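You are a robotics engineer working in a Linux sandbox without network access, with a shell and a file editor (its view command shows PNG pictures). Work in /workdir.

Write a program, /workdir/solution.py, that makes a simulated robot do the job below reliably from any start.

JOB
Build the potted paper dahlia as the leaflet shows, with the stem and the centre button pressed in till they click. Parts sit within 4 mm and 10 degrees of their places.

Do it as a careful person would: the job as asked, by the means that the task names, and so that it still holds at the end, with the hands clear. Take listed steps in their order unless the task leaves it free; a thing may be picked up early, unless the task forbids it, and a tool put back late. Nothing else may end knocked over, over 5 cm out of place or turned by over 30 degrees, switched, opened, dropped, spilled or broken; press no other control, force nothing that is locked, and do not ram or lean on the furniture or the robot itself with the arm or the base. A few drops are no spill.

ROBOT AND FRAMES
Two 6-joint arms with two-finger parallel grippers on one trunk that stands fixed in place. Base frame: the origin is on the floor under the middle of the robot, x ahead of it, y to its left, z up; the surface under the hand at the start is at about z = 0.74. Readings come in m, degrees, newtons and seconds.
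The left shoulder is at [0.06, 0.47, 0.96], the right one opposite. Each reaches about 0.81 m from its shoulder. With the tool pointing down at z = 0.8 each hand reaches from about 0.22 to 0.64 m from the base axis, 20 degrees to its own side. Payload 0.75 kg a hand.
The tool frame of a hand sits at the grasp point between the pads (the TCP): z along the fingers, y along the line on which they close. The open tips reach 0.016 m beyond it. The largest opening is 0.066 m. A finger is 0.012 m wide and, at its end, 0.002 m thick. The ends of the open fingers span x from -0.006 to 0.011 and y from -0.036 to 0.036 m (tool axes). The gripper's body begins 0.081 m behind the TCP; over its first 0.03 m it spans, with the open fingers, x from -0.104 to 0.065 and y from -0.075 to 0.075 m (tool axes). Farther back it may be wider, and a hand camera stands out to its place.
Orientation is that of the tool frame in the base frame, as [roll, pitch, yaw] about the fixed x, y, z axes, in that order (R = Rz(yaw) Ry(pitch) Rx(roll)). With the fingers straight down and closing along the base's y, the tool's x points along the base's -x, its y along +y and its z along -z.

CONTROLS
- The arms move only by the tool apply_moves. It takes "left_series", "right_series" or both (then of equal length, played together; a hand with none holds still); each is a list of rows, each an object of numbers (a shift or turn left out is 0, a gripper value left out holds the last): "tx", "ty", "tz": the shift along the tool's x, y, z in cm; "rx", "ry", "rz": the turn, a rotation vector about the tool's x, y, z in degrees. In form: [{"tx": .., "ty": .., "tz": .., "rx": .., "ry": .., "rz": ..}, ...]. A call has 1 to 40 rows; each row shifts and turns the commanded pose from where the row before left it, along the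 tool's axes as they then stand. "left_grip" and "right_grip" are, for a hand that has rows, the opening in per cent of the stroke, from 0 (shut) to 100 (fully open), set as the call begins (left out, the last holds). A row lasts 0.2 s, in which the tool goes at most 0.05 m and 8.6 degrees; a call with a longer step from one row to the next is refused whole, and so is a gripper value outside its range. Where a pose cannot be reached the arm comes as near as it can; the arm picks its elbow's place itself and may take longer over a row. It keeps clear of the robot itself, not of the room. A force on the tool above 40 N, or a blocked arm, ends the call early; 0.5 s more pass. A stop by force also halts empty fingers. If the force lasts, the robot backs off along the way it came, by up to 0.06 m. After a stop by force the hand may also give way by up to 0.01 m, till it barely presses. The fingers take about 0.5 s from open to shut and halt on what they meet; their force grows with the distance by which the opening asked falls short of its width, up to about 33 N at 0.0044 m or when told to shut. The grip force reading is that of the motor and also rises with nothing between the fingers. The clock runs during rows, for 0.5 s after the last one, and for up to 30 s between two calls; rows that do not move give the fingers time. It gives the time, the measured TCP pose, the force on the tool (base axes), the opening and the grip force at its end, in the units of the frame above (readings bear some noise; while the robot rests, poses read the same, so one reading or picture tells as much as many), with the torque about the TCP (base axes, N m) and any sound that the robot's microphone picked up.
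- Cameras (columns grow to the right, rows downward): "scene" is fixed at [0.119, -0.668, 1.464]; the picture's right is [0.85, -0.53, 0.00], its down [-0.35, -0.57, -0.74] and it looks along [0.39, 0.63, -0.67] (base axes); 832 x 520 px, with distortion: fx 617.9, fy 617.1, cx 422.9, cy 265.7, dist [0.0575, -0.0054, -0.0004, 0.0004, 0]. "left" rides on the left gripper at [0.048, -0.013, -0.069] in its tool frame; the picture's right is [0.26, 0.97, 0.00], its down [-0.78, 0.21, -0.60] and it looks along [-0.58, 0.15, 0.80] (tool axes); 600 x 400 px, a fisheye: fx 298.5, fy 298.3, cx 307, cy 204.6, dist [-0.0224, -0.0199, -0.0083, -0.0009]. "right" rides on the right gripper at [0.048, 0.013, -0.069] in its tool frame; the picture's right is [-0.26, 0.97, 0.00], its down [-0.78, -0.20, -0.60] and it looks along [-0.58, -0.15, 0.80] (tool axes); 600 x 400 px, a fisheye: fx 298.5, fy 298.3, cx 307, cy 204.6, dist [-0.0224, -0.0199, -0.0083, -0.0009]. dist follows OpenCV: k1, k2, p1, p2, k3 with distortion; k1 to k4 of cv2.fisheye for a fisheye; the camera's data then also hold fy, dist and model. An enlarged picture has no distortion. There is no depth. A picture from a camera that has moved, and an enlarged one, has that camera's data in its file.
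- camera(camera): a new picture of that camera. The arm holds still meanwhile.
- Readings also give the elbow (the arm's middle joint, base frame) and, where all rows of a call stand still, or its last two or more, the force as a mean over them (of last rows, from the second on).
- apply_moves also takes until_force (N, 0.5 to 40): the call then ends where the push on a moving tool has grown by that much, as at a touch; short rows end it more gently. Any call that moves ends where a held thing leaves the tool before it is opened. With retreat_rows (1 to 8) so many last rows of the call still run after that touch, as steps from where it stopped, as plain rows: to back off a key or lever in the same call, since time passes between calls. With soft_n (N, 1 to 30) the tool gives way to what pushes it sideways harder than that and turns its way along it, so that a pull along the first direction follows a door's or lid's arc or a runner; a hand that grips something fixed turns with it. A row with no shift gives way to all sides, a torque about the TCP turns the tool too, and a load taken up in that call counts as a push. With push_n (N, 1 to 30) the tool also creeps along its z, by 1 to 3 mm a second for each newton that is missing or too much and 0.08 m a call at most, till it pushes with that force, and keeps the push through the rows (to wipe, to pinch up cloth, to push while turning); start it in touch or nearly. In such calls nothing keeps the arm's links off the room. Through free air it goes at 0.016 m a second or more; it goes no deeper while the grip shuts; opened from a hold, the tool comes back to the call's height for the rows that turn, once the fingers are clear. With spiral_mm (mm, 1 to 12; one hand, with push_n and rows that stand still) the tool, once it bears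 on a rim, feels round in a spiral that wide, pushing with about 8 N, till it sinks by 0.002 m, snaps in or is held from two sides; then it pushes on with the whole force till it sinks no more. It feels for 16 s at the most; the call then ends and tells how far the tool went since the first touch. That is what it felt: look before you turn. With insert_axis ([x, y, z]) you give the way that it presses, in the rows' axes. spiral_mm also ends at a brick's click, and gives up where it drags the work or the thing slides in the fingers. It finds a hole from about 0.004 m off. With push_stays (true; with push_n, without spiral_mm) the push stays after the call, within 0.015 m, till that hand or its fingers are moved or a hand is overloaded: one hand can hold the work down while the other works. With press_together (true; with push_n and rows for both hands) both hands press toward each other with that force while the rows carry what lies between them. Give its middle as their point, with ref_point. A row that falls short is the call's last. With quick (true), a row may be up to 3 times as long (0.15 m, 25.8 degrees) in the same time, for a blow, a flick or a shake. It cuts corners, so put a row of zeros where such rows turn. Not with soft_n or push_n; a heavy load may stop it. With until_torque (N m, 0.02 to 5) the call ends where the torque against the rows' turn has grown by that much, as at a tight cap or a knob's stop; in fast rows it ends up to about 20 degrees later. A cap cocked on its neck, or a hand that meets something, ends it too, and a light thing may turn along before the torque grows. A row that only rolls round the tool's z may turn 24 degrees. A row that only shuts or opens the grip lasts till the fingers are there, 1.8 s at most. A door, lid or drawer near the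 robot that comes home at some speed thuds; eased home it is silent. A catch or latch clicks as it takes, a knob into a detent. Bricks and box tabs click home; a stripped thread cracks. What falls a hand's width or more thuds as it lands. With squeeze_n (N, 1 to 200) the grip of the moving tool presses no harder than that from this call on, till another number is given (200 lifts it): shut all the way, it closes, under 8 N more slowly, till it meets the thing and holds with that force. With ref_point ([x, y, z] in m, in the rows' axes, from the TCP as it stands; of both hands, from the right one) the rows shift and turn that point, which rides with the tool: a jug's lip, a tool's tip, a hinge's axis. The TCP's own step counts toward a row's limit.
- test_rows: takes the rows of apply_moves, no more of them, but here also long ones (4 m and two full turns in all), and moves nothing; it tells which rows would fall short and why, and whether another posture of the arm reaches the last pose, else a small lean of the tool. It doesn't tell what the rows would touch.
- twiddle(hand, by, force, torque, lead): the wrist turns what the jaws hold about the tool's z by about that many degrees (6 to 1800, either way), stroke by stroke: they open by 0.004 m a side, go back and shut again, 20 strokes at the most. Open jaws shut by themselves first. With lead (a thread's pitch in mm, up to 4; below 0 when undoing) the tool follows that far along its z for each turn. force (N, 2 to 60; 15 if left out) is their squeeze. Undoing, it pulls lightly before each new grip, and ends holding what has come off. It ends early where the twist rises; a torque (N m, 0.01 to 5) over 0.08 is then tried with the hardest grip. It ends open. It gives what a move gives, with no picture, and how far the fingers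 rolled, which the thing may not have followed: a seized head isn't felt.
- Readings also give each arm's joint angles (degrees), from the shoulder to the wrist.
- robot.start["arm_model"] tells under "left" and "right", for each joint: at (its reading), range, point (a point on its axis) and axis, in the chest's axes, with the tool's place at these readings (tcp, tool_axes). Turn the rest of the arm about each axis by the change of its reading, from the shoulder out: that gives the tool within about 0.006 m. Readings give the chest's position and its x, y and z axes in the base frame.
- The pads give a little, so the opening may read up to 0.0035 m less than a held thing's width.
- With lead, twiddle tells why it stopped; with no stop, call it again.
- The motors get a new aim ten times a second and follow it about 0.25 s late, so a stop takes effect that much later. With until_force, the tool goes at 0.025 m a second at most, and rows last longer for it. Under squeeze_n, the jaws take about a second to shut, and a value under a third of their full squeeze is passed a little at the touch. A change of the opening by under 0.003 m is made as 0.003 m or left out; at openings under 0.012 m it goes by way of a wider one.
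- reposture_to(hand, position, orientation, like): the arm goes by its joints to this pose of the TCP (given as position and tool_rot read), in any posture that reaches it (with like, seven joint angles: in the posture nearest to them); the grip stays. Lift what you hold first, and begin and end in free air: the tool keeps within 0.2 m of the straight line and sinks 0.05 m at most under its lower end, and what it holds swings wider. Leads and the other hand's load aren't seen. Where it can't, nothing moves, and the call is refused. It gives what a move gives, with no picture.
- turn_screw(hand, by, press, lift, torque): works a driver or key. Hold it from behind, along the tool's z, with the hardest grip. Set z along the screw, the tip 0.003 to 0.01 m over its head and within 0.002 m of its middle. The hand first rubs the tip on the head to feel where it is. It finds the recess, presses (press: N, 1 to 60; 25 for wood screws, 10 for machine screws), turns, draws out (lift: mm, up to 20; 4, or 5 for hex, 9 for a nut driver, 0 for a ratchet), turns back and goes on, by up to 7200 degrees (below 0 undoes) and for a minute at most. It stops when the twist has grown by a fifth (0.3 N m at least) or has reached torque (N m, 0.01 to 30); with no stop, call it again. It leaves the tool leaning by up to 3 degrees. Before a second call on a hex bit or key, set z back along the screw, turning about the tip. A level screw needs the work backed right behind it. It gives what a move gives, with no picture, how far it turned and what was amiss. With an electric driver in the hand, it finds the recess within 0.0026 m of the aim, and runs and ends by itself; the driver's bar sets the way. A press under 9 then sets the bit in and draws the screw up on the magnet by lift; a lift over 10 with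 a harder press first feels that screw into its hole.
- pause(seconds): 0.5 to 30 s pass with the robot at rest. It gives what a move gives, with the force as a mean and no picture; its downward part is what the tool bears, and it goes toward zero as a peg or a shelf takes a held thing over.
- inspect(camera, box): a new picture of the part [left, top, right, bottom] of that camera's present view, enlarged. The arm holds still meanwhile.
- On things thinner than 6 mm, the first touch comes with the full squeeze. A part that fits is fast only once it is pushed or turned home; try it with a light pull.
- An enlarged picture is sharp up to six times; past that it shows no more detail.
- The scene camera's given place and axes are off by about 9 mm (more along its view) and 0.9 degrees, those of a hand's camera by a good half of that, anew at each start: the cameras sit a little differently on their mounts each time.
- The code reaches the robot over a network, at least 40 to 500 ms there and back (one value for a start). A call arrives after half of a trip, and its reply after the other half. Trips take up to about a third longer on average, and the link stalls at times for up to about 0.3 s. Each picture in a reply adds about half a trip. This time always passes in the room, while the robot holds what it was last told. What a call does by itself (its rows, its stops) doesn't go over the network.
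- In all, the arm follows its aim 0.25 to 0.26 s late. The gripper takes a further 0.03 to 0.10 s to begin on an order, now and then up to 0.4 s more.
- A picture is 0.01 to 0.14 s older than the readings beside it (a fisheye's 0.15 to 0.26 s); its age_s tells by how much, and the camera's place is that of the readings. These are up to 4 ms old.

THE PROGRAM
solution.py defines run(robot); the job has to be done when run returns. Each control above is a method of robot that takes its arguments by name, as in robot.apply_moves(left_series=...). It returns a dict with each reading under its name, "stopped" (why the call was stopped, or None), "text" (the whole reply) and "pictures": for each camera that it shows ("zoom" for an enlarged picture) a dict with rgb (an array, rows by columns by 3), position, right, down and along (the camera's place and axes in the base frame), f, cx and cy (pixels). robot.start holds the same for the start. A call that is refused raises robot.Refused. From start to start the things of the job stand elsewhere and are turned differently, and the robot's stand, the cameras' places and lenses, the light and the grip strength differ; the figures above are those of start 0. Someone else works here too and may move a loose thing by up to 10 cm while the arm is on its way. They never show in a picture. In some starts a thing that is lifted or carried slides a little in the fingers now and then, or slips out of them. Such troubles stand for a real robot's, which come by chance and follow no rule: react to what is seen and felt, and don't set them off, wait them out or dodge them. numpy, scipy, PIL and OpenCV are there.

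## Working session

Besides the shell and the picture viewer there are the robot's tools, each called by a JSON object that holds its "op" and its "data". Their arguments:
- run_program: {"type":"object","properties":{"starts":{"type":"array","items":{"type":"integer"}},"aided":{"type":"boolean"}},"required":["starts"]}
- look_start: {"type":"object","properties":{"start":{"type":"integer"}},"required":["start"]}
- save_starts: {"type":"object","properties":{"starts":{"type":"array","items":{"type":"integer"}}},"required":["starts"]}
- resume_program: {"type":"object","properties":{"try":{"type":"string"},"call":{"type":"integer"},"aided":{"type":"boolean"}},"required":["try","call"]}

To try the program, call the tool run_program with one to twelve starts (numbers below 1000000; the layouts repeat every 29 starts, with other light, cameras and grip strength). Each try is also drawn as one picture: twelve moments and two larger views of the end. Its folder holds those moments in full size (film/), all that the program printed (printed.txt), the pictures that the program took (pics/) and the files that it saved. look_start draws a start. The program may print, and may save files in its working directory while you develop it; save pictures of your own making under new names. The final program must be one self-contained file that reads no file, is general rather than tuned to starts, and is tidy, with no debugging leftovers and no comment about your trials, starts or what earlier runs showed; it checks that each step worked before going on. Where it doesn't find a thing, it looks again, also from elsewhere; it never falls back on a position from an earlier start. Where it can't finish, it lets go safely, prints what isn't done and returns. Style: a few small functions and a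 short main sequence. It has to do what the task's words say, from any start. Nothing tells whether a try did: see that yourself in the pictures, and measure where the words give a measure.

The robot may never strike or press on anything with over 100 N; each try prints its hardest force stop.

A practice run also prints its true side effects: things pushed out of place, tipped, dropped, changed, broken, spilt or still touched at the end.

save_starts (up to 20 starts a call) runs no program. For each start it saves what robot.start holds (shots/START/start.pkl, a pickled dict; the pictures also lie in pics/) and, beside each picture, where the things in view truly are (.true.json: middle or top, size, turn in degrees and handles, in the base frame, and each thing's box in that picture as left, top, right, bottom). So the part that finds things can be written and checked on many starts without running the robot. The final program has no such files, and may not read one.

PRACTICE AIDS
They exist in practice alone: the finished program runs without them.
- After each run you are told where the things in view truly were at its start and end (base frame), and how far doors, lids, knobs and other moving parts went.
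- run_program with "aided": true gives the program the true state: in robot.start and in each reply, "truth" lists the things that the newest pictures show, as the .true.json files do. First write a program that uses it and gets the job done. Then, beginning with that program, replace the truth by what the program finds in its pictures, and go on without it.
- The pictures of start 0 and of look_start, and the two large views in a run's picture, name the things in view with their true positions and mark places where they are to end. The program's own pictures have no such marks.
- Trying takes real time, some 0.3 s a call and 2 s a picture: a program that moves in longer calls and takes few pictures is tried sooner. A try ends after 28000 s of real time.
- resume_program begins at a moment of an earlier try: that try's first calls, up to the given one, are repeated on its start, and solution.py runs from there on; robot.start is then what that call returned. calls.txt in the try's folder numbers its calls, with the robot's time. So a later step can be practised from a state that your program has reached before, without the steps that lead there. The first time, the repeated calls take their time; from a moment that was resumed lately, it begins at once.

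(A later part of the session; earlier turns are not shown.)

View /workdir/runs/002_start0/z_a.png

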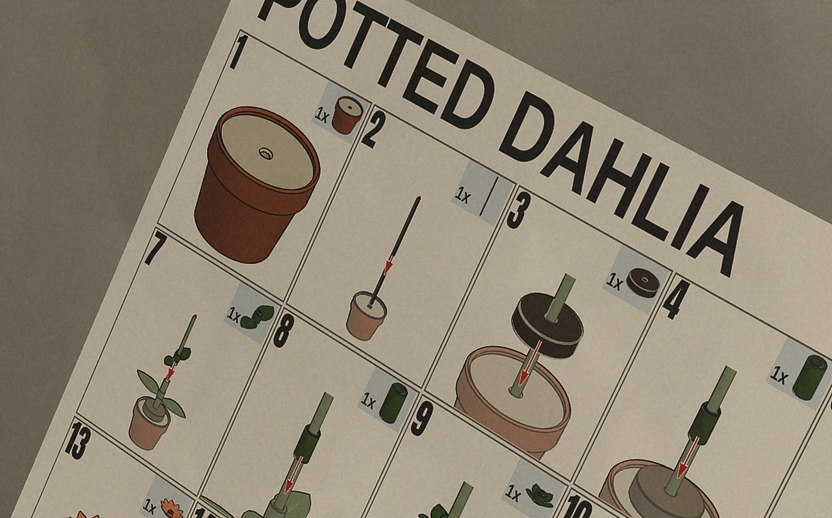

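View /workdir/runs/002_start0/z_b.png

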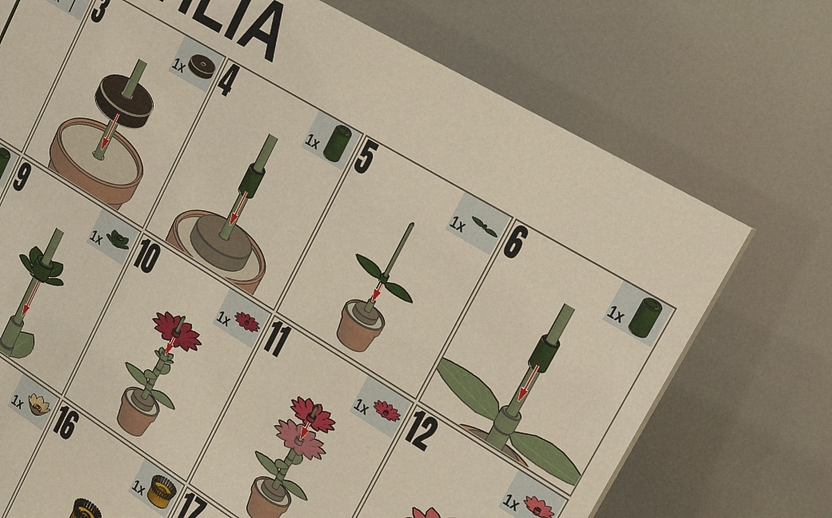

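View /workdir/runs/002_start0/z_c.png

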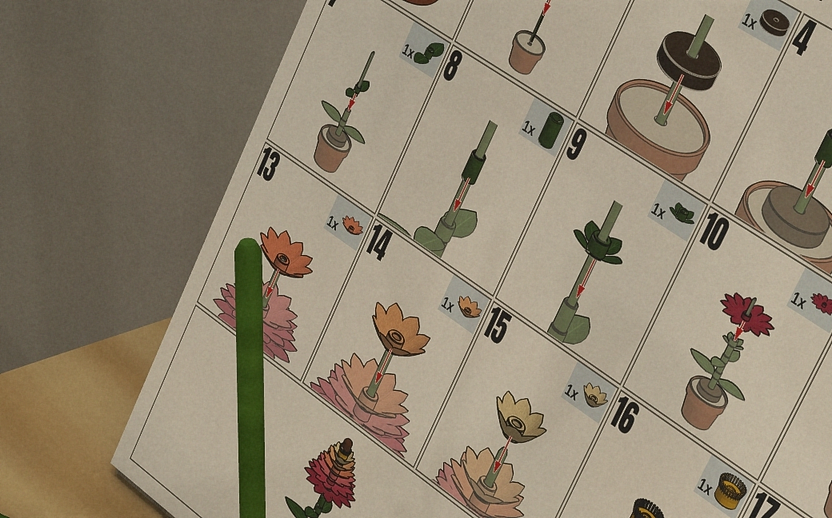

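View /workdir/runs/002_start0/z_d.png

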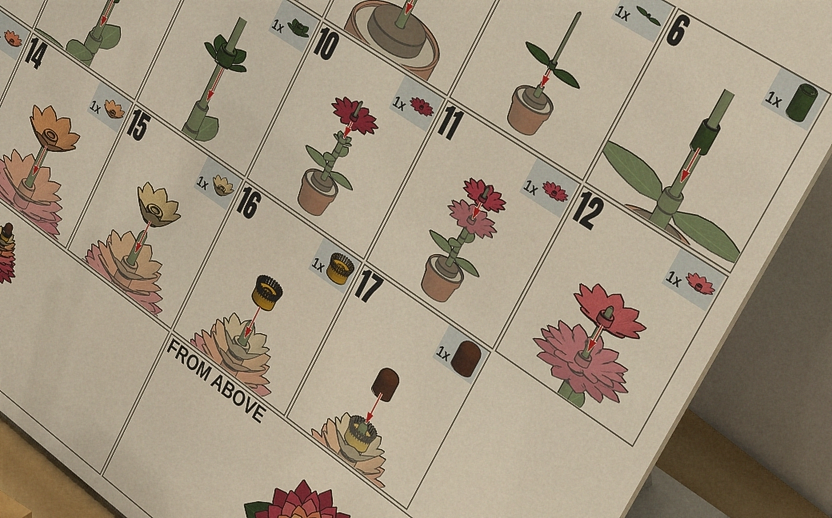

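View /workdir/runs/002_start0/z_e.png

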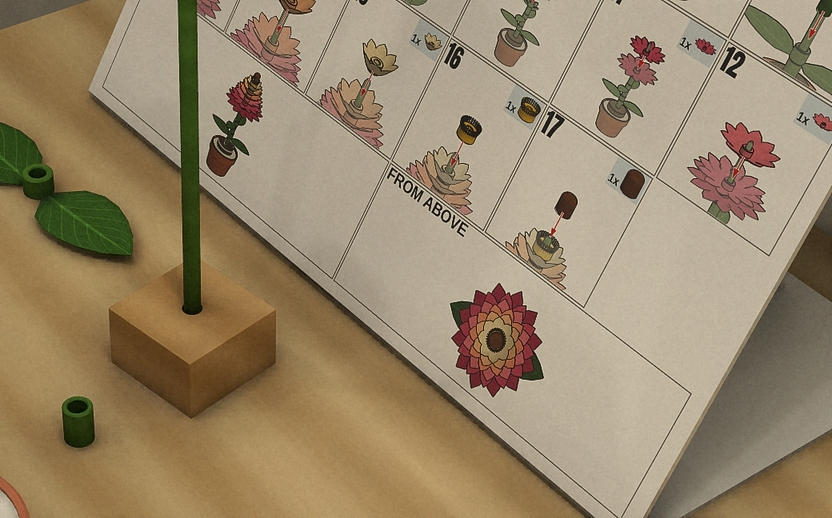

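View /workdir/runs/002_start0/z_pot.png

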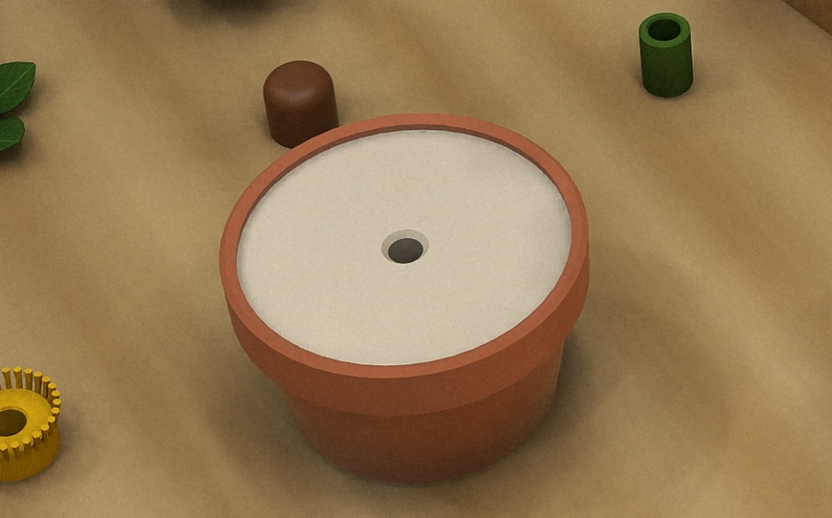

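View /workdir/runs/002_start0/z_p1.png

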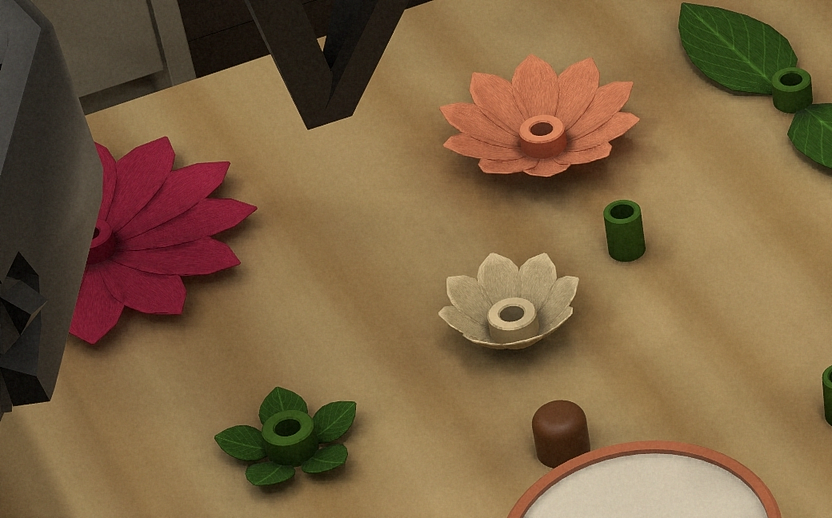

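View /workdir/runs/002_start0/z_p2.png

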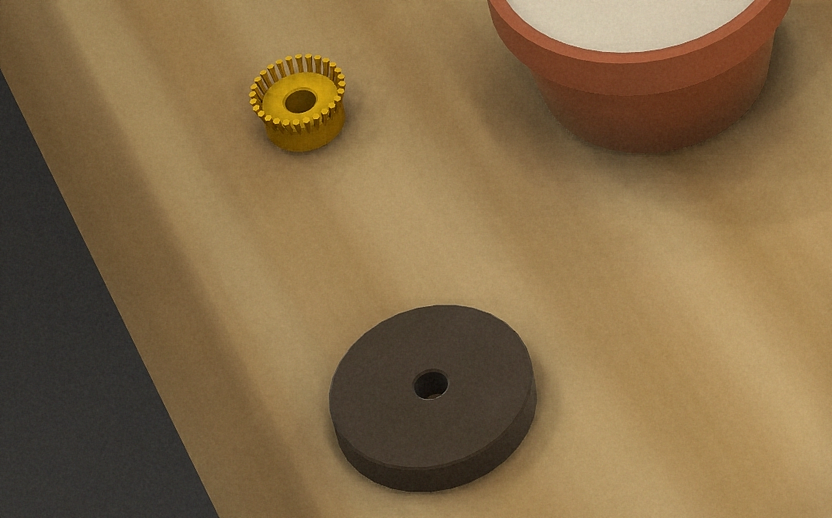

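View /workdir/runs/002_start0/z_p4.png

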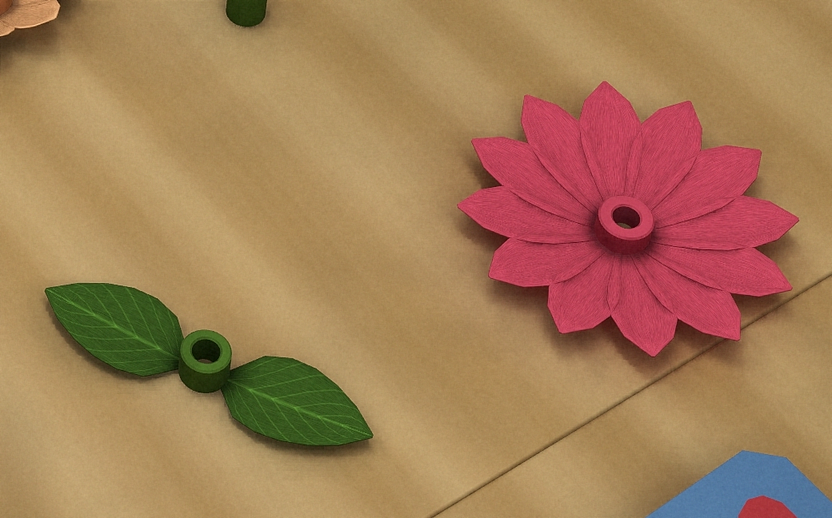

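View /workdir/runs/002_start0/film.png

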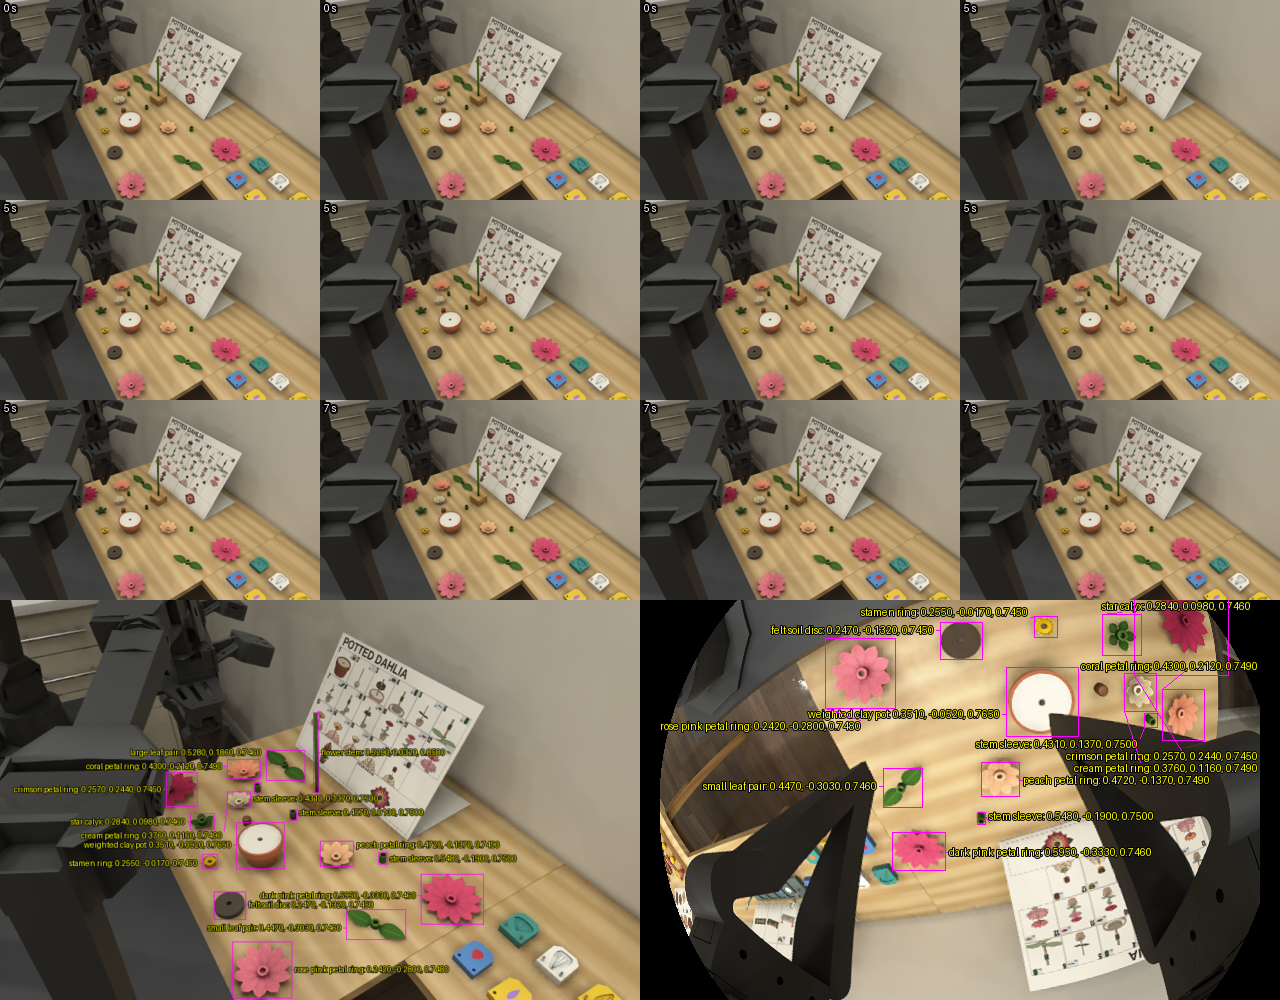

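```bash
cd /workdir; mkdir -p view; python3 -c "
from PIL import Image
for part,rng in (('a',range(1,7)),('b',range(7,13)),('c',range(13,19))):
    W=Image.new('RGB',(832*2,520*3))
    for k,i in enumerate(rng):
        W.paste(Image.open(f'shots/{i}/pics/000_scene.png'),((k%2)*832,(k//2)*520))
    W.save(f'view/scenes_{part}.png')
"
python3 - <<'EOF'
import json,pickle,numpy as np
allp={}
for i in range(20):
    s=pickle.load(open(f'shots/{i}/start.pkl','rb'))
    th={}
    for c in ('scene','left','right'):
        for t in json.load(open(f'shots/{i}/pics/000_{c}.true.json'))['things']:
            th[(t['name'],tuple(t['centre']))]=t
    sc=s['pictures']['scene']
    print(i,len(th),'cam',sc['position'],sc['along'],sc['f'],'L',s['left_position'],'R',s['right_position'],'chest',s['chest position'], s['arm_model']['left']['point'][1])
    for t in th.values(): allp.setdefault(t['name'],[]).append(t['centre']+[t['yaw']]+t['size']+[t['tilt']])
for n,v in allp.items():
    v=np.array(v); print(n,len(v),'min',v.min(0),'max',v.max(0))
EOF
```

```text
0 16 cam [ 0.119 -0.668  1.464] [ 0.3907  0.6296 -0.6715] 617.9 L [0.3317, 0.1219, 1.0494] R [0.2587, -0.1275, 1.0882] chest [-0.0, 0.0, 0.9601] [0.06, 0.47, 0.0]
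1 16 cam [0.1763 0.6832 1.3272] [ 0.3588 -0.7398 -0.5691] 579.9 L [0.3271, 0.1326, 0.9916] R [0.2609, -0.1233, 1.0821] chest [-0.0001, 0.0001, 0.9599] [0.06, 0.47, 0.0]
2 16 cam [0.1867 0.7102 1.3984] [ 0.3505 -0.6874 -0.6361] 568.4 L [0.3068, 0.1763, 1.089] R [0.2753, -0.0876, 1.0685] chest [-0.0002, 0.0001, 0.9598] [0.06, 0.47, 0.0]
3 16 cam [0.2133 0.7881 1.3867] [ 0.1993 -0.7103 -0.6751] 619.6 L [0.3831, 0.2874, 1.0236] R [0.3523, -0.0067, 0.9894] chest [-0.0001, 0.0, 0.9601] [0.06, 0.47, 0.0]
4 16 cam [ 0.2312 -0.8263  1.1791] [ 0.2374  0.8837 -0.4034] 586.4 L [0.3808, 0.169, 0.992] R [0.2652, -0.1148, 1.0911] chest [-0.0001, -0.0001, 0.9602] [0.06, 0.47, 0.0]
5 16 cam [0.1852 0.6838 1.4213] [ 0.3082 -0.6523 -0.6925] 690.6 L [0.3646, 0.2037, 1.0489] R [0.3281, -0.1291, 1.045] chest [0.0001, -0.0001, 0.9601] [0.06, 0.47, 0.0]
6 16 cam [ 0.2689 -0.6803  1.4425] [ 0.1753  0.7136 -0.6782] 542.8 L [0.3326, 0.118, 0.9916] R [0.2589, -0.1281, 1.0962] chest [-0.0, -0.0002, 0.9601] [0.06, 0.47, 0.0]
7 16 cam [ 0.168  -0.5873  1.1759] [ 0.2958  0.8659 -0.4033] 584.0 L [0.3625, 0.2074, 1.0557] R [0.2863, -0.037, 1.0676] chest [0.0001, -0.0002, 0.9601] [0.06, 0.47, 0.0]
8 16 cam [0.1755 0.7486 1.3847] [ 0.2808 -0.7419 -0.6089] 610.2 L [0.3131, 0.1636, 1.0482] R [0.3275, -0.1293, 0.992] chest [0.0001, 0.0, 0.9599] [0.06, 0.47, 0.0]
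9 16 cam [0.2071 0.614  1.4031] [ 0.3185 -0.7088 -0.6294] 571.1 L [0.3439, 0.0792, 1.019] R [0.3659, -0.1991, 0.9922] chest [0.0, 0.0001, 0.96] [0.06, 0.47, 0.0]
10 16 cam [0.1588 0.6371 1.4641] [ 0.4011 -0.5936 -0.6977] 569.1 L [0.3271, 0.134, 1.0575] R [0.3239, -0.1395, 1.0311] chest [-0.0001, -0.0, 0.9599] [0.06, 0.47, 0.0]
11 16 cam [ 0.0984 -0.0489  1.7358] [ 0.3463  0.0944 -0.9333] 611.4 L [0.3527, 0.2235, 1.0658] R [0.333, -0.1148, 0.9921] chest [0.0, -0.0, 0.96] [0.06, 0.47, 0.0]
12 16 cam [ 0.211  -0.1386  1.7578] [ 0.2151  0.0739 -0.9738] 672.1 L [0.3314, 0.119, 0.9913] R [0.3675, -0.1972, 1.0273] chest [0.0, -0.0, 0.9602] [0.06, 0.47, 0.0]
13 16 cam [0.1584 0.094  1.7705] [ 0.3002 -0.0154 -0.9538] 699.6 L [0.323, 0.1435, 1.0468] R [0.3314, -0.1199, 1.0207] chest [-0.0001, -0.0001, 0.9599] [0.06, 0.47, 0.0]
14 16 cam [0.2769 0.0374 1.7592] [ 0.2087 -0.1442 -0.9673] 682.4 L [0.2766, 0.0831, 1.0776] R [0.3432, -0.2382, 1.0817] chest [-0.0001, 0.0001, 0.96] [0.06, 0.47, 0.0]
15 16 cam [0.2456 0.6704 1.5433] [ 0.2792 -0.6017 -0.7484] 552.2 L [0.295, 0.1961, 1.093] R [0.3279, -0.1298, 1.0485] chest [0.0, -0.0001, 0.9599] [0.06, 0.47, 0.0]
16 16 cam [0.2654 0.6753 1.5223] [ 0.1997 -0.6034 -0.772 ] 521.3 L [0.3075, 0.175, 1.0912] R [0.3446, -0.0747, 1.0216] chest [0.0, -0.0001, 0.9601] [0.06, 0.47, 0.0]
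17 16 cam [0.2639 0.8021 1.3467] [ 0.2213 -0.7864 -0.5768] 570.0 L [0.3342, 0.1124, 0.9912] R [0.3323, -0.1184, 1.0461] chest [0.0, -0.0, 0.9599] [0.06, 0.47, 0.0]
18 16 cam [ 0.1586 -0.6695  1.3298] [ 0.3206  0.7458 -0.584 ] 545.3 L [0.368, 0.1965, 0.9922] R [0.2618, -0.122, 1.0875] chest [0.0002, 0.0001, 0.96] [0.06, 0.47, 0.0]
19 16 cam [0.1655 0.7308 1.3482] [ 0.2782 -0.7559 -0.5927] 699.6 L [0.3746, 0.1832, 0.9912] R [0.3305, -0.1232, 1.0546] chest [0.0001, -0.0, 0.96] [0.06, 0.47, 0.0]
weighted clay pot 20 min [ 3.41e-01 -6.80e-02  7.65e-01 -1.73e+02  8.80e-02  8.80e-02  5.00e-02
  0.00e+00] max [5.09e-01 1.54e-01 7.65e-01 1.52e+02 8.80e-02 8.80e-02 5.00e-02 0.00e+00]
felt soil disc 20 min [ 2.11e-01 -1.59e-01  7.45e-01 -1.65e+02  5.40e-02  5.40e-02  1.10e-02
  0.00e+00] max [4.48e-01 2.02e-01 7.45e-01 1.79e+02 5.40e-02 5.40e-02 1.10e-02 0.00e+00]
stem sleeve 60 min [ 2.56e-01 -2.07e-01  7.50e-01 -1.72e+02  1.40e-02  1.40e-02  2.00e-02
  0.00e+00] max [5.72e-01 2.97e-01 7.50e-01 1.75e+02 1.40e-02 1.40e-02 2.00e-02 0.00e+00]
large leaf pair 20 min [ 4.75e-01  1.67e-01  7.46e-01 -1.13e+02  1.56e-01  4.00e-02  1.20e-02
  0.00e+00] max [6.47e-01 3.63e-01 7.46e-01 1.20e+02 1.56e-01 4.00e-02 1.20e-02 0.00e+00]
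small leaf pair 20 min [ 2.92e-01 -3.46e-01  7.46e-01 -1.22e+02  1.12e-01  3.00e-02  1.20e-02
  0.00e+00] max [ 6.01e-01 -4.00e-02  7.46e-01  7.10e+01  1.12e-01  3.00e-02  1.20e-02
  0.00e+00]
star calyx 20 min [ 2.08e-01 -5.30e-02  7.46e-01 -1.78e+02  4.70e-02  5.00e-02  1.20e-02
  0.00e+00] max [6.07e-01 3.10e-01 7.46e-01 1.65e+02 4.70e-02 5.00e-02 1.20e-02 0.00e+00]
crimson petal ring 20 min [ 2.50e-01  1.56e-01  7.45e-01 -1.10e+02  1.26e-01  1.26e-01  1.00e-02
  0.00e+00] max [3.74e-01 4.43e-01 7.45e-01 7.40e+01 1.26e-01 1.26e-01 1.00e-02 0.00e+00]
dark pink petal ring 20 min [ 4.95e-01 -3.33e-01  7.46e-01 -1.75e+02  1.10e-01  1.10e-01  1.30e-02
  0.00e+00] max [ 6.31e-01 -1.01e-01  7.46e-01  1.58e+02  1.10e-01  1.10e-01  1.30e-02
  0.00e+00]
rose pink petal ring 20 min [ 2.39e-01 -3.36e-01  7.48e-01 -1.58e+02  9.40e-02  9.00e-02  1.60e-02
  0.00e+00] max [ 3.66e-01 -3.20e-02  7.48e-01  1.67e+02  9.40e-02  9.00e-02  1.60e-02
  0.00e+00]
coral petal ring 20 min [ 3.95e-01  1.34e-01  7.49e-01 -1.79e+02  8.00e-02  7.60e-02  1.80e-02
  0.00e+00] max [5.12e-01 4.10e-01 7.49e-01 1.43e+02 8.00e-02 7.60e-02 1.80e-02 0.00e+00]
peach petal ring 20 min [ 3.30e-01 -1.91e-01  7.49e-01 -1.63e+02  6.60e-02  6.60e-02  1.90e-02
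  0.00e+00] max [6.30e-01 1.75e-01 7.49e-01 1.75e+02 6.60e-02 6.60e-02 1.90e-02 0.00e+00]
cream petal ring 20 min [ 2.89e-01 -9.80e-02  7.49e-01 -1.74e+02  5.20e-02  5.20e-02  1.90e-02
  0.00e+00] max [6.17e-01 2.95e-01 7.49e-01 1.42e+02 5.20e-02 5.20e-02 1.90e-02 0.00e+00]
stamen ring 20 min [ 2.45e-01 -2.89e-01  7.45e-01 -1.69e+02  2.30e-02  2.30e-02  1.00e-02
  0.00e+00] max [6.05e-01 1.91e-01 7.45e-01 1.80e+02 2.30e-02 2.30e-02 1.00e-02 0.00e+00]
flower stem 20 min [ 4.81e-01 -8.00e-03  8.58e-01 -3.10e+01  8.00e-03  8.00e-03  2.21e-01
  2.00e+00] max [6.73e-01 2.20e-01 8.58e-01 3.10e+01 8.00e-03 8.00e-03 2.21e-01 2.00e+00]
```

View /workdir/view/scenes_a.png

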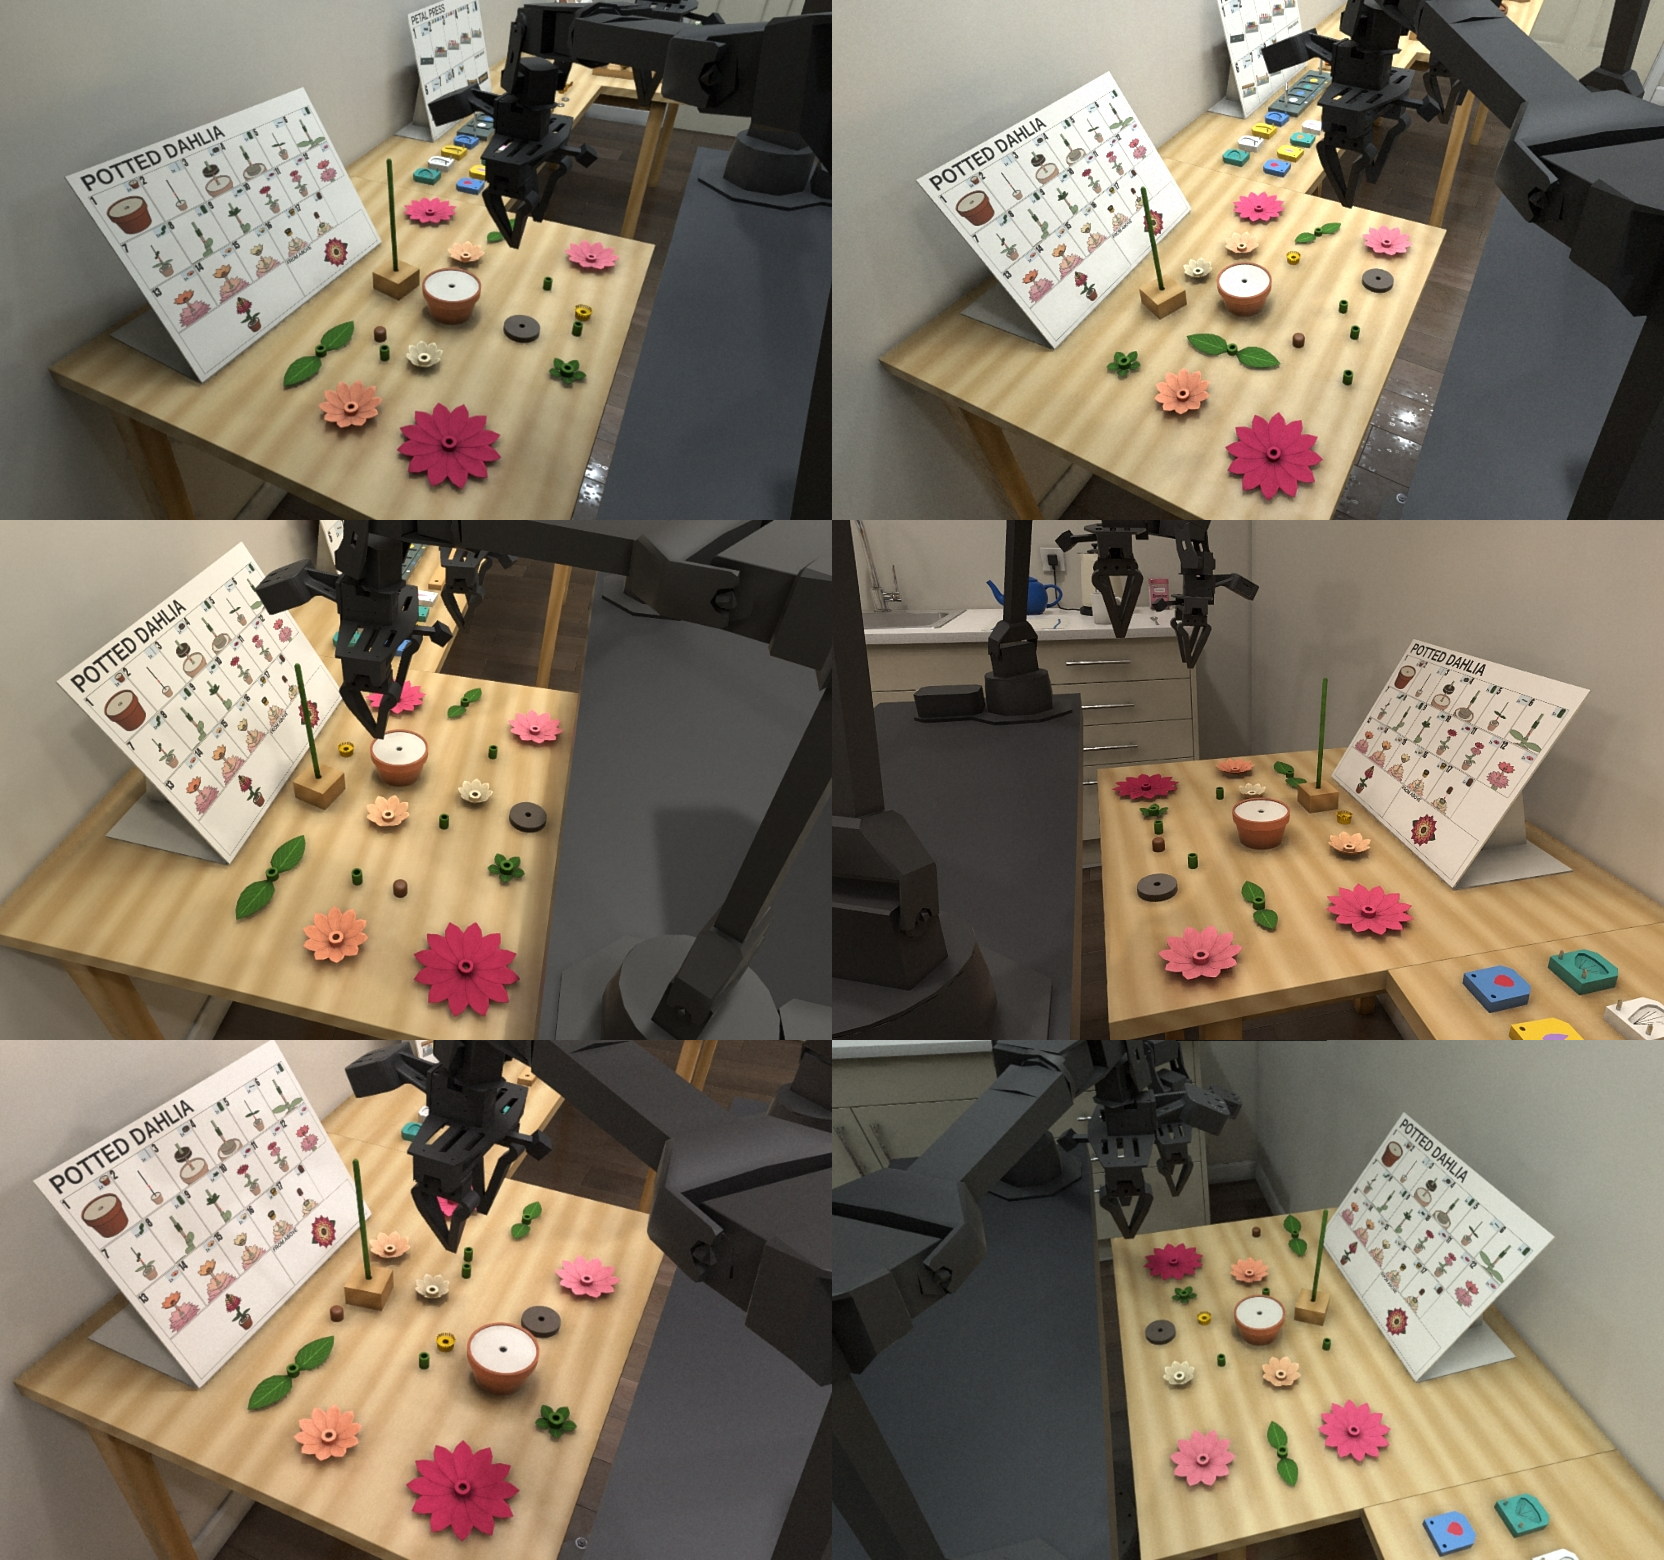

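View /workdir/view/scenes_b.png

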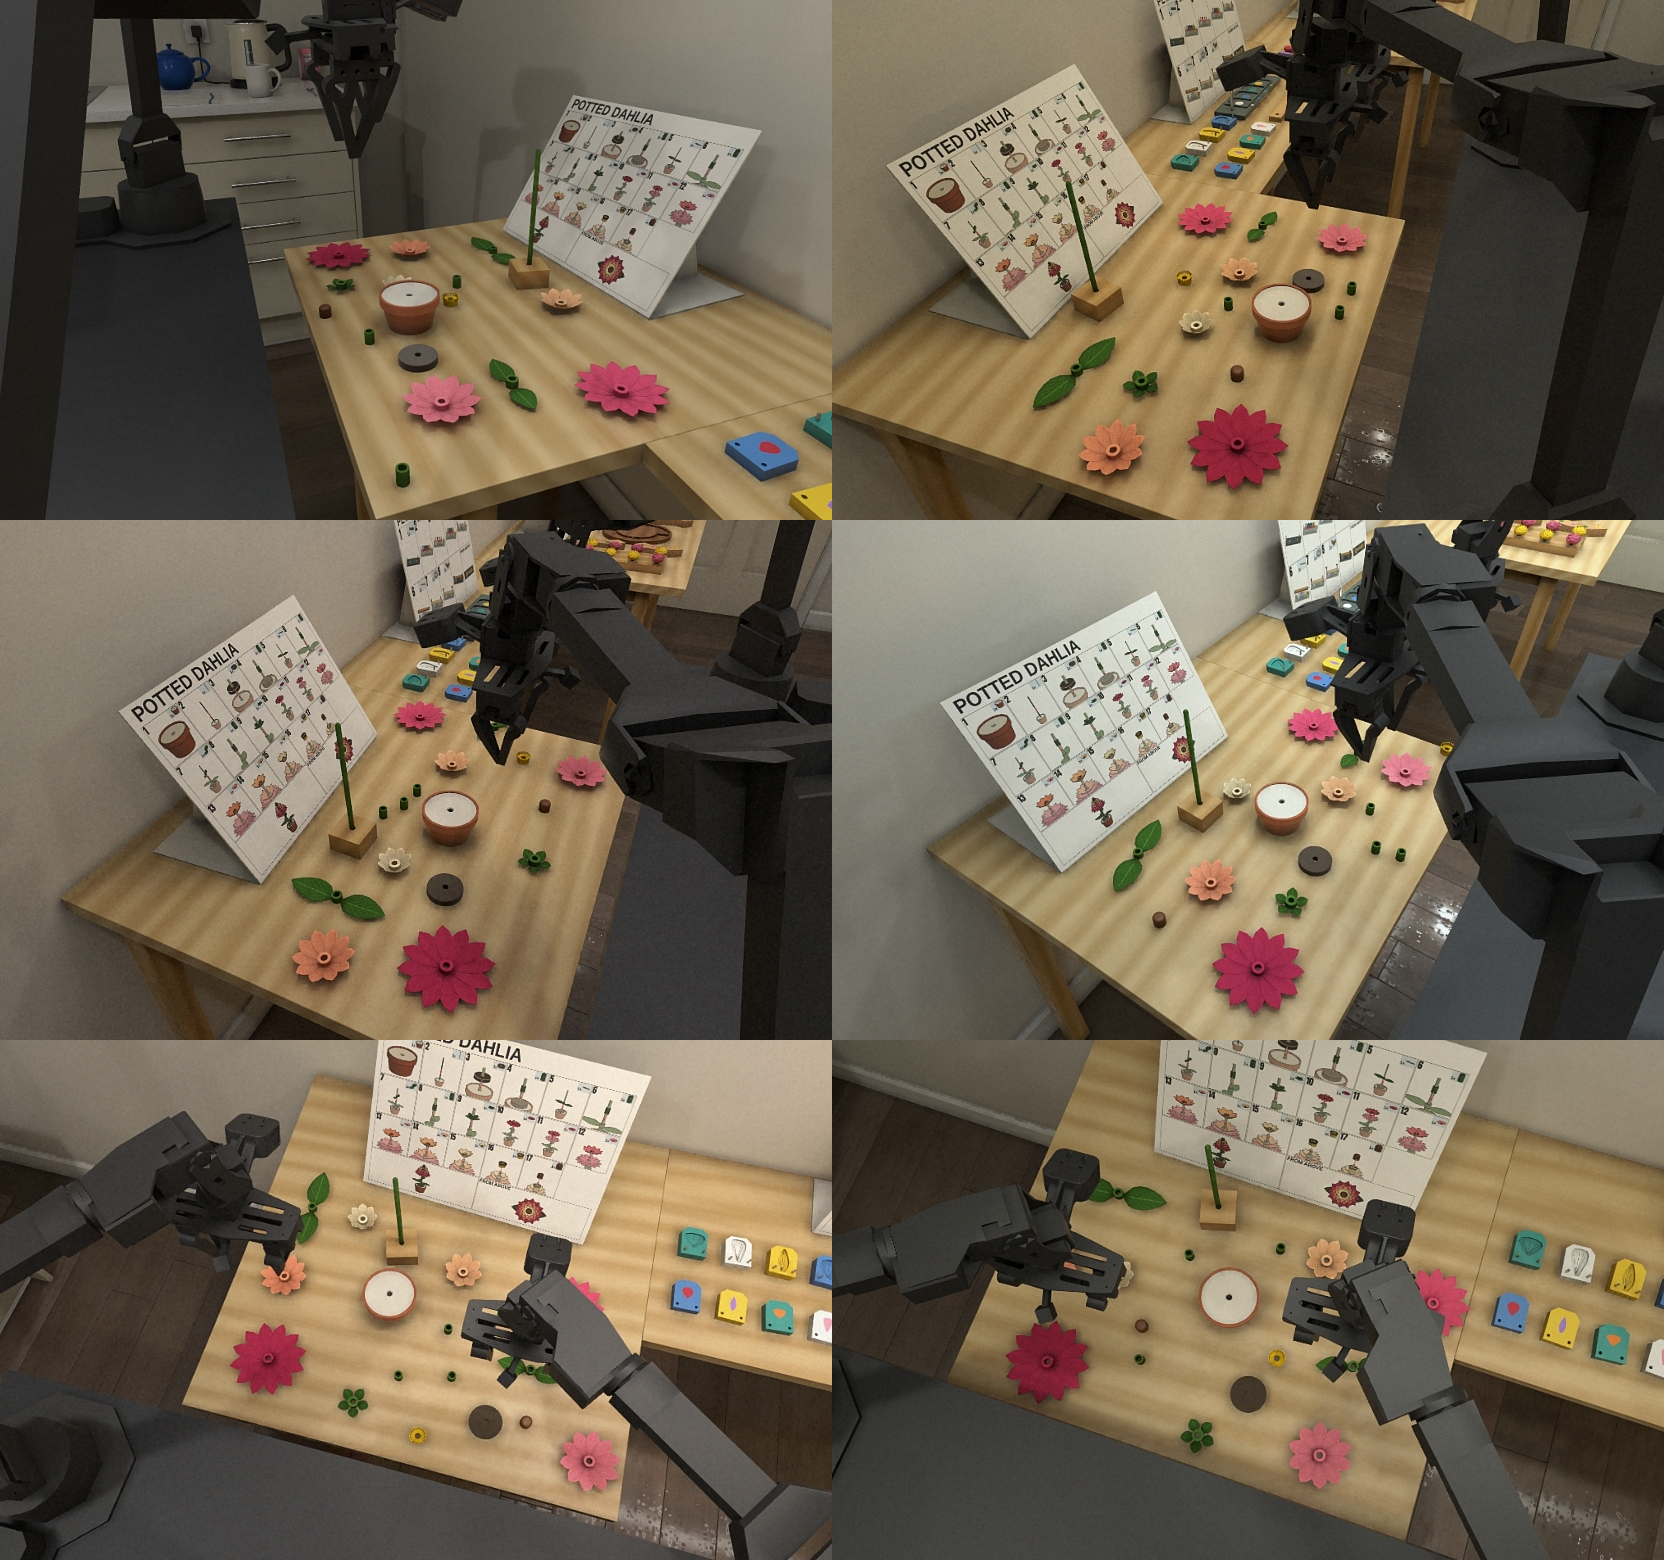

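```bash
cd /workdir; python3 - <<'EOF'
import json,pickle,numpy as np
for i in range(20):
    th={}
    for c in ('scene','left','right'):
        for t in json.load(open(f'shots/{i}/pics/000_{c}.true.json'))['things']:
            th[(t['name'],tuple(t['centre']))]=t
    L=np.array([.06,.47]);R=np.array([.06,-.47])
    pot=[np.array(k[1][:2]) for k in th if 'pot' in k[0]][0]
    stem=[np.array(k[1][:2]) for k in th if 'flower stem' in k[0]][0]
    far=sorted([(round(min(np.linalg.norm(np.array(k[1][:2])-L),np.linalg.norm(np.array(k[1][:2])-R)),3),k[0][:8]) for k in th if 'pot' not in k[0] and 'flower' not in k[0]])[-2:]
    near=sorted([(round(np.linalg.norm(np.array(k[1][:2])-pot),3),k[0][:8]) for k in th if 'pot' not in k[0]])[:3]
    print(i,'pot',pot,'dL %.2f dR %.2f'%(np.linalg.norm(pot-L),np.linalg.norm(pot-R)),'stem dL %.2f dR %.2f'%(np.linalg.norm(stem-L),np.linalg.norm(stem-R)),[(float(a),b) for a,b in far],[(float(a),b) for a,b in near])
EOF
cat > solution.py <<'EOF'
import numpy as np, pickle, time
from PIL import Image
def show(tag,r,h='left'):
    print(tag,r['time'],r['stopped'],r[h+'_position'],r[h+'_tool_rot'],r[h+'_ft_force'],r[h+'_joint angles'],r[h+'_finger_gap'],list(r.get('pictures',{}).keys()))
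def run(robot):
    import os,sys
    print(os.getcwd(),sys.version, [m for m in dir(robot) if not m.startswith('_')])
    show('start',robot.start)
    t=time.time()
    r=robot.apply_moves(left_series=[{}]); show('zero',r); print(time.time()-t); print(r['text'])
    for k in range(6):
        r=robot.apply_moves(left_series=[{'tx':-0.1}]); show('x+1mm',r)
    for k in range(8):
        r=robot.apply_moves(left_series=[{'tx':0.1}]); show('x-1mm',r)
    for k in range(6):
        r=robot.apply_moves(left_series=[{'ty':0.1}]); show('y+1mm',r)
    for k in range(6):
        r=robot.apply_moves(left_series=[{'tz':-0.1}]); show('z+1mm',r)
    r=robot.pause(seconds=1); show('pause',r)
    r=robot.reposture_to(hand='left',position=[0.33,0.25,1.0],orientation=[180,0,180]); show('rep',r); print(r['text'])
    r=robot.pause(seconds=1); show('pause',r)
    r=robot.test_rows(left_series=[{'tx':-40}]); print(r)
    print(time.time()-t)
EOF
```

```text
0 pot [ 0.351 -0.052] dL 0.60 dR 0.51 stem dL 0.64 dR 0.69 [(0.563, 'stem sle'), (0.605, 'stem sle')] [(0.102, 'stamen r'), (0.124, 'stem sle'), (0.131, 'felt soi')]
1 pot [0.457 0.021] dL 0.60 dR 0.63 stem dL 0.69 dR 0.69 [(0.59, 'large le'), (0.604, 'dark pin')] [(0.111, 'flower s'), (0.115, 'felt soi'), (0.124, 'cream pe')]
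2 pot [0.509 0.08 ] dL 0.59 dR 0.71 stem dL 0.66 dR 0.84 [(0.67, 'peach pe'), (0.696, 'cream pe')] [(0.111, 'large le'), (0.112, 'cream pe'), (0.139, 'flower s')]
3 pot [0.434 0.071] dL 0.55 dR 0.66 stem dL 0.58 dR 0.78 [(0.56, 'dark pin'), (0.633, 'stamen r')] [(0.101, 'stamen r'), (0.105, 'peach pe'), (0.13, 'cream pe')]
4 pot [ 0.446 -0.053] dL 0.65 dR 0.57 stem dL 0.67 dR 0.74 [(0.612, 'peach pe'), (0.698, 'stamen r')] [(0.131, 'stem sle'), (0.139, 'peach pe'), (0.154, 'stamen r')]
5 pot [0.341 0.105] dL 0.46 dR 0.64 stem dL 0.66 dR 0.72 [(0.631, 'cream pe'), (0.669, 'peach pe')] [(0.086, 'stamen r'), (0.1, 'star cal'), (0.1, 'stem sle')]
6 pot [ 0.445 -0.025] dL 0.63 dR 0.59 stem dL 0.68 dR 0.68 [(0.585, 'stem sle'), (0.619, 'stem sle')] [(0.096, 'stem sle'), (0.1, 'stem sle'), (0.104, 'stamen r')]
7 pot [0.393 0.154] dL 0.46 dR 0.71 stem dL 0.62 dR 0.89 [(0.636, 'dark pin'), (0.669, 'peach pe')] [(0.077, 'stem sle'), (0.088, 'stamen r'), (0.102, 'felt soi')]
8 pot [0.38  0.092] dL 0.50 dR 0.65 stem dL 0.69 dR 0.87 [(0.641, 'dark pin'), (0.666, 'stamen r')] [(0.094, 'stem sle'), (0.095, 'stem sle'), (0.12, 'felt soi')]
9 pot [ 0.445 -0.025] dL 0.63 dR 0.59 stem dL 0.66 dR 0.74 [(0.638, 'stem sle'), (0.677, 'stem sle')] [(0.096, 'stem sle'), (0.109, 'stem sle'), (0.116, 'cream pe')]
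10 pot [0.494 0.061] dL 0.60 dR 0.69 stem dL 0.65 dR 0.82 [(0.626, 'large le'), (0.68, 'cream pe')] [(0.101, 'cream pe'), (0.104, 'felt soi'), (0.121, 'peach pe')]
11 pot [0.454 0.099] dL 0.54 dR 0.69 stem dL 0.62 dR 0.77 [(0.606, 'cream pe'), (0.668, 'peach pe')] [(0.107, 'flower s'), (0.11, 'stem sle'), (0.131, 'stem sle')]
12 pot [ 0.422 -0.032] dL 0.62 dR 0.57 stem dL 0.66 dR 0.71 [(0.588, 'stem sle'), (0.611, 'stem sle')] [(0.1, 'stem sle'), (0.111, 'stamen r'), (0.116, 'stem sle')]
13 pot [0.477 0.074] dL 0.58 dR 0.69 stem dL 0.65 dR 0.81 [(0.667, 'stem sle'), (0.717, 'stamen r')] [(0.098, 'stem sle'), (0.108, 'stem sle'), (0.131, 'cream pe')]
14 pot [ 0.46  -0.068] dL 0.67 dR 0.57 stem dL 0.71 dR 0.70 [(0.604, 'large le'), (0.662, 'stem sle')] [(0.076, 'stem sle'), (0.122, 'cream pe'), (0.138, 'flower s')]
15 pot [0.492 0.077] dL 0.58 dR 0.70 stem dL 0.71 dR 0.79 [(0.638, 'stamen r'), (0.64, 'dark pin')] [(0.095, 'stem sle'), (0.097, 'cream pe'), (0.11, 'stem sle')]
16 pot [0.445 0.125] dL 0.52 dR 0.71 stem dL 0.63 dR 0.86 [(0.657, 'peach pe'), (0.691, 'small le')] [(0.083, 'stem sle'), (0.118, 'star cal'), (0.128, 'stamen r')]
17 pot [ 0.467 -0.014] dL 0.63 dR 0.61 stem dL 0.65 dR 0.77 [(0.568, 'large le'), (0.695, 'peach pe')] [(0.124, 'peach pe'), (0.14, 'felt soi'), (0.149, 'cream pe')]
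18 pot [0.461 0.056] dL 0.58 dR 0.66 stem dL 0.65 dR 0.76 [(0.581, 'large le'), (0.67, 'peach pe')] [(0.123, 'flower s'), (0.125, 'stem sle'), (0.146, 'stem sle')]
19 pot [0.365 0.005] dL 0.56 dR 0.56 stem dL 0.56 dR 0.71 [(0.588, 'stem sle'), (0.64, 'peach pe')] [(0.092, 'stamen r'), (0.121, 'cream pe'), (0.129, 'stem sle')]
```

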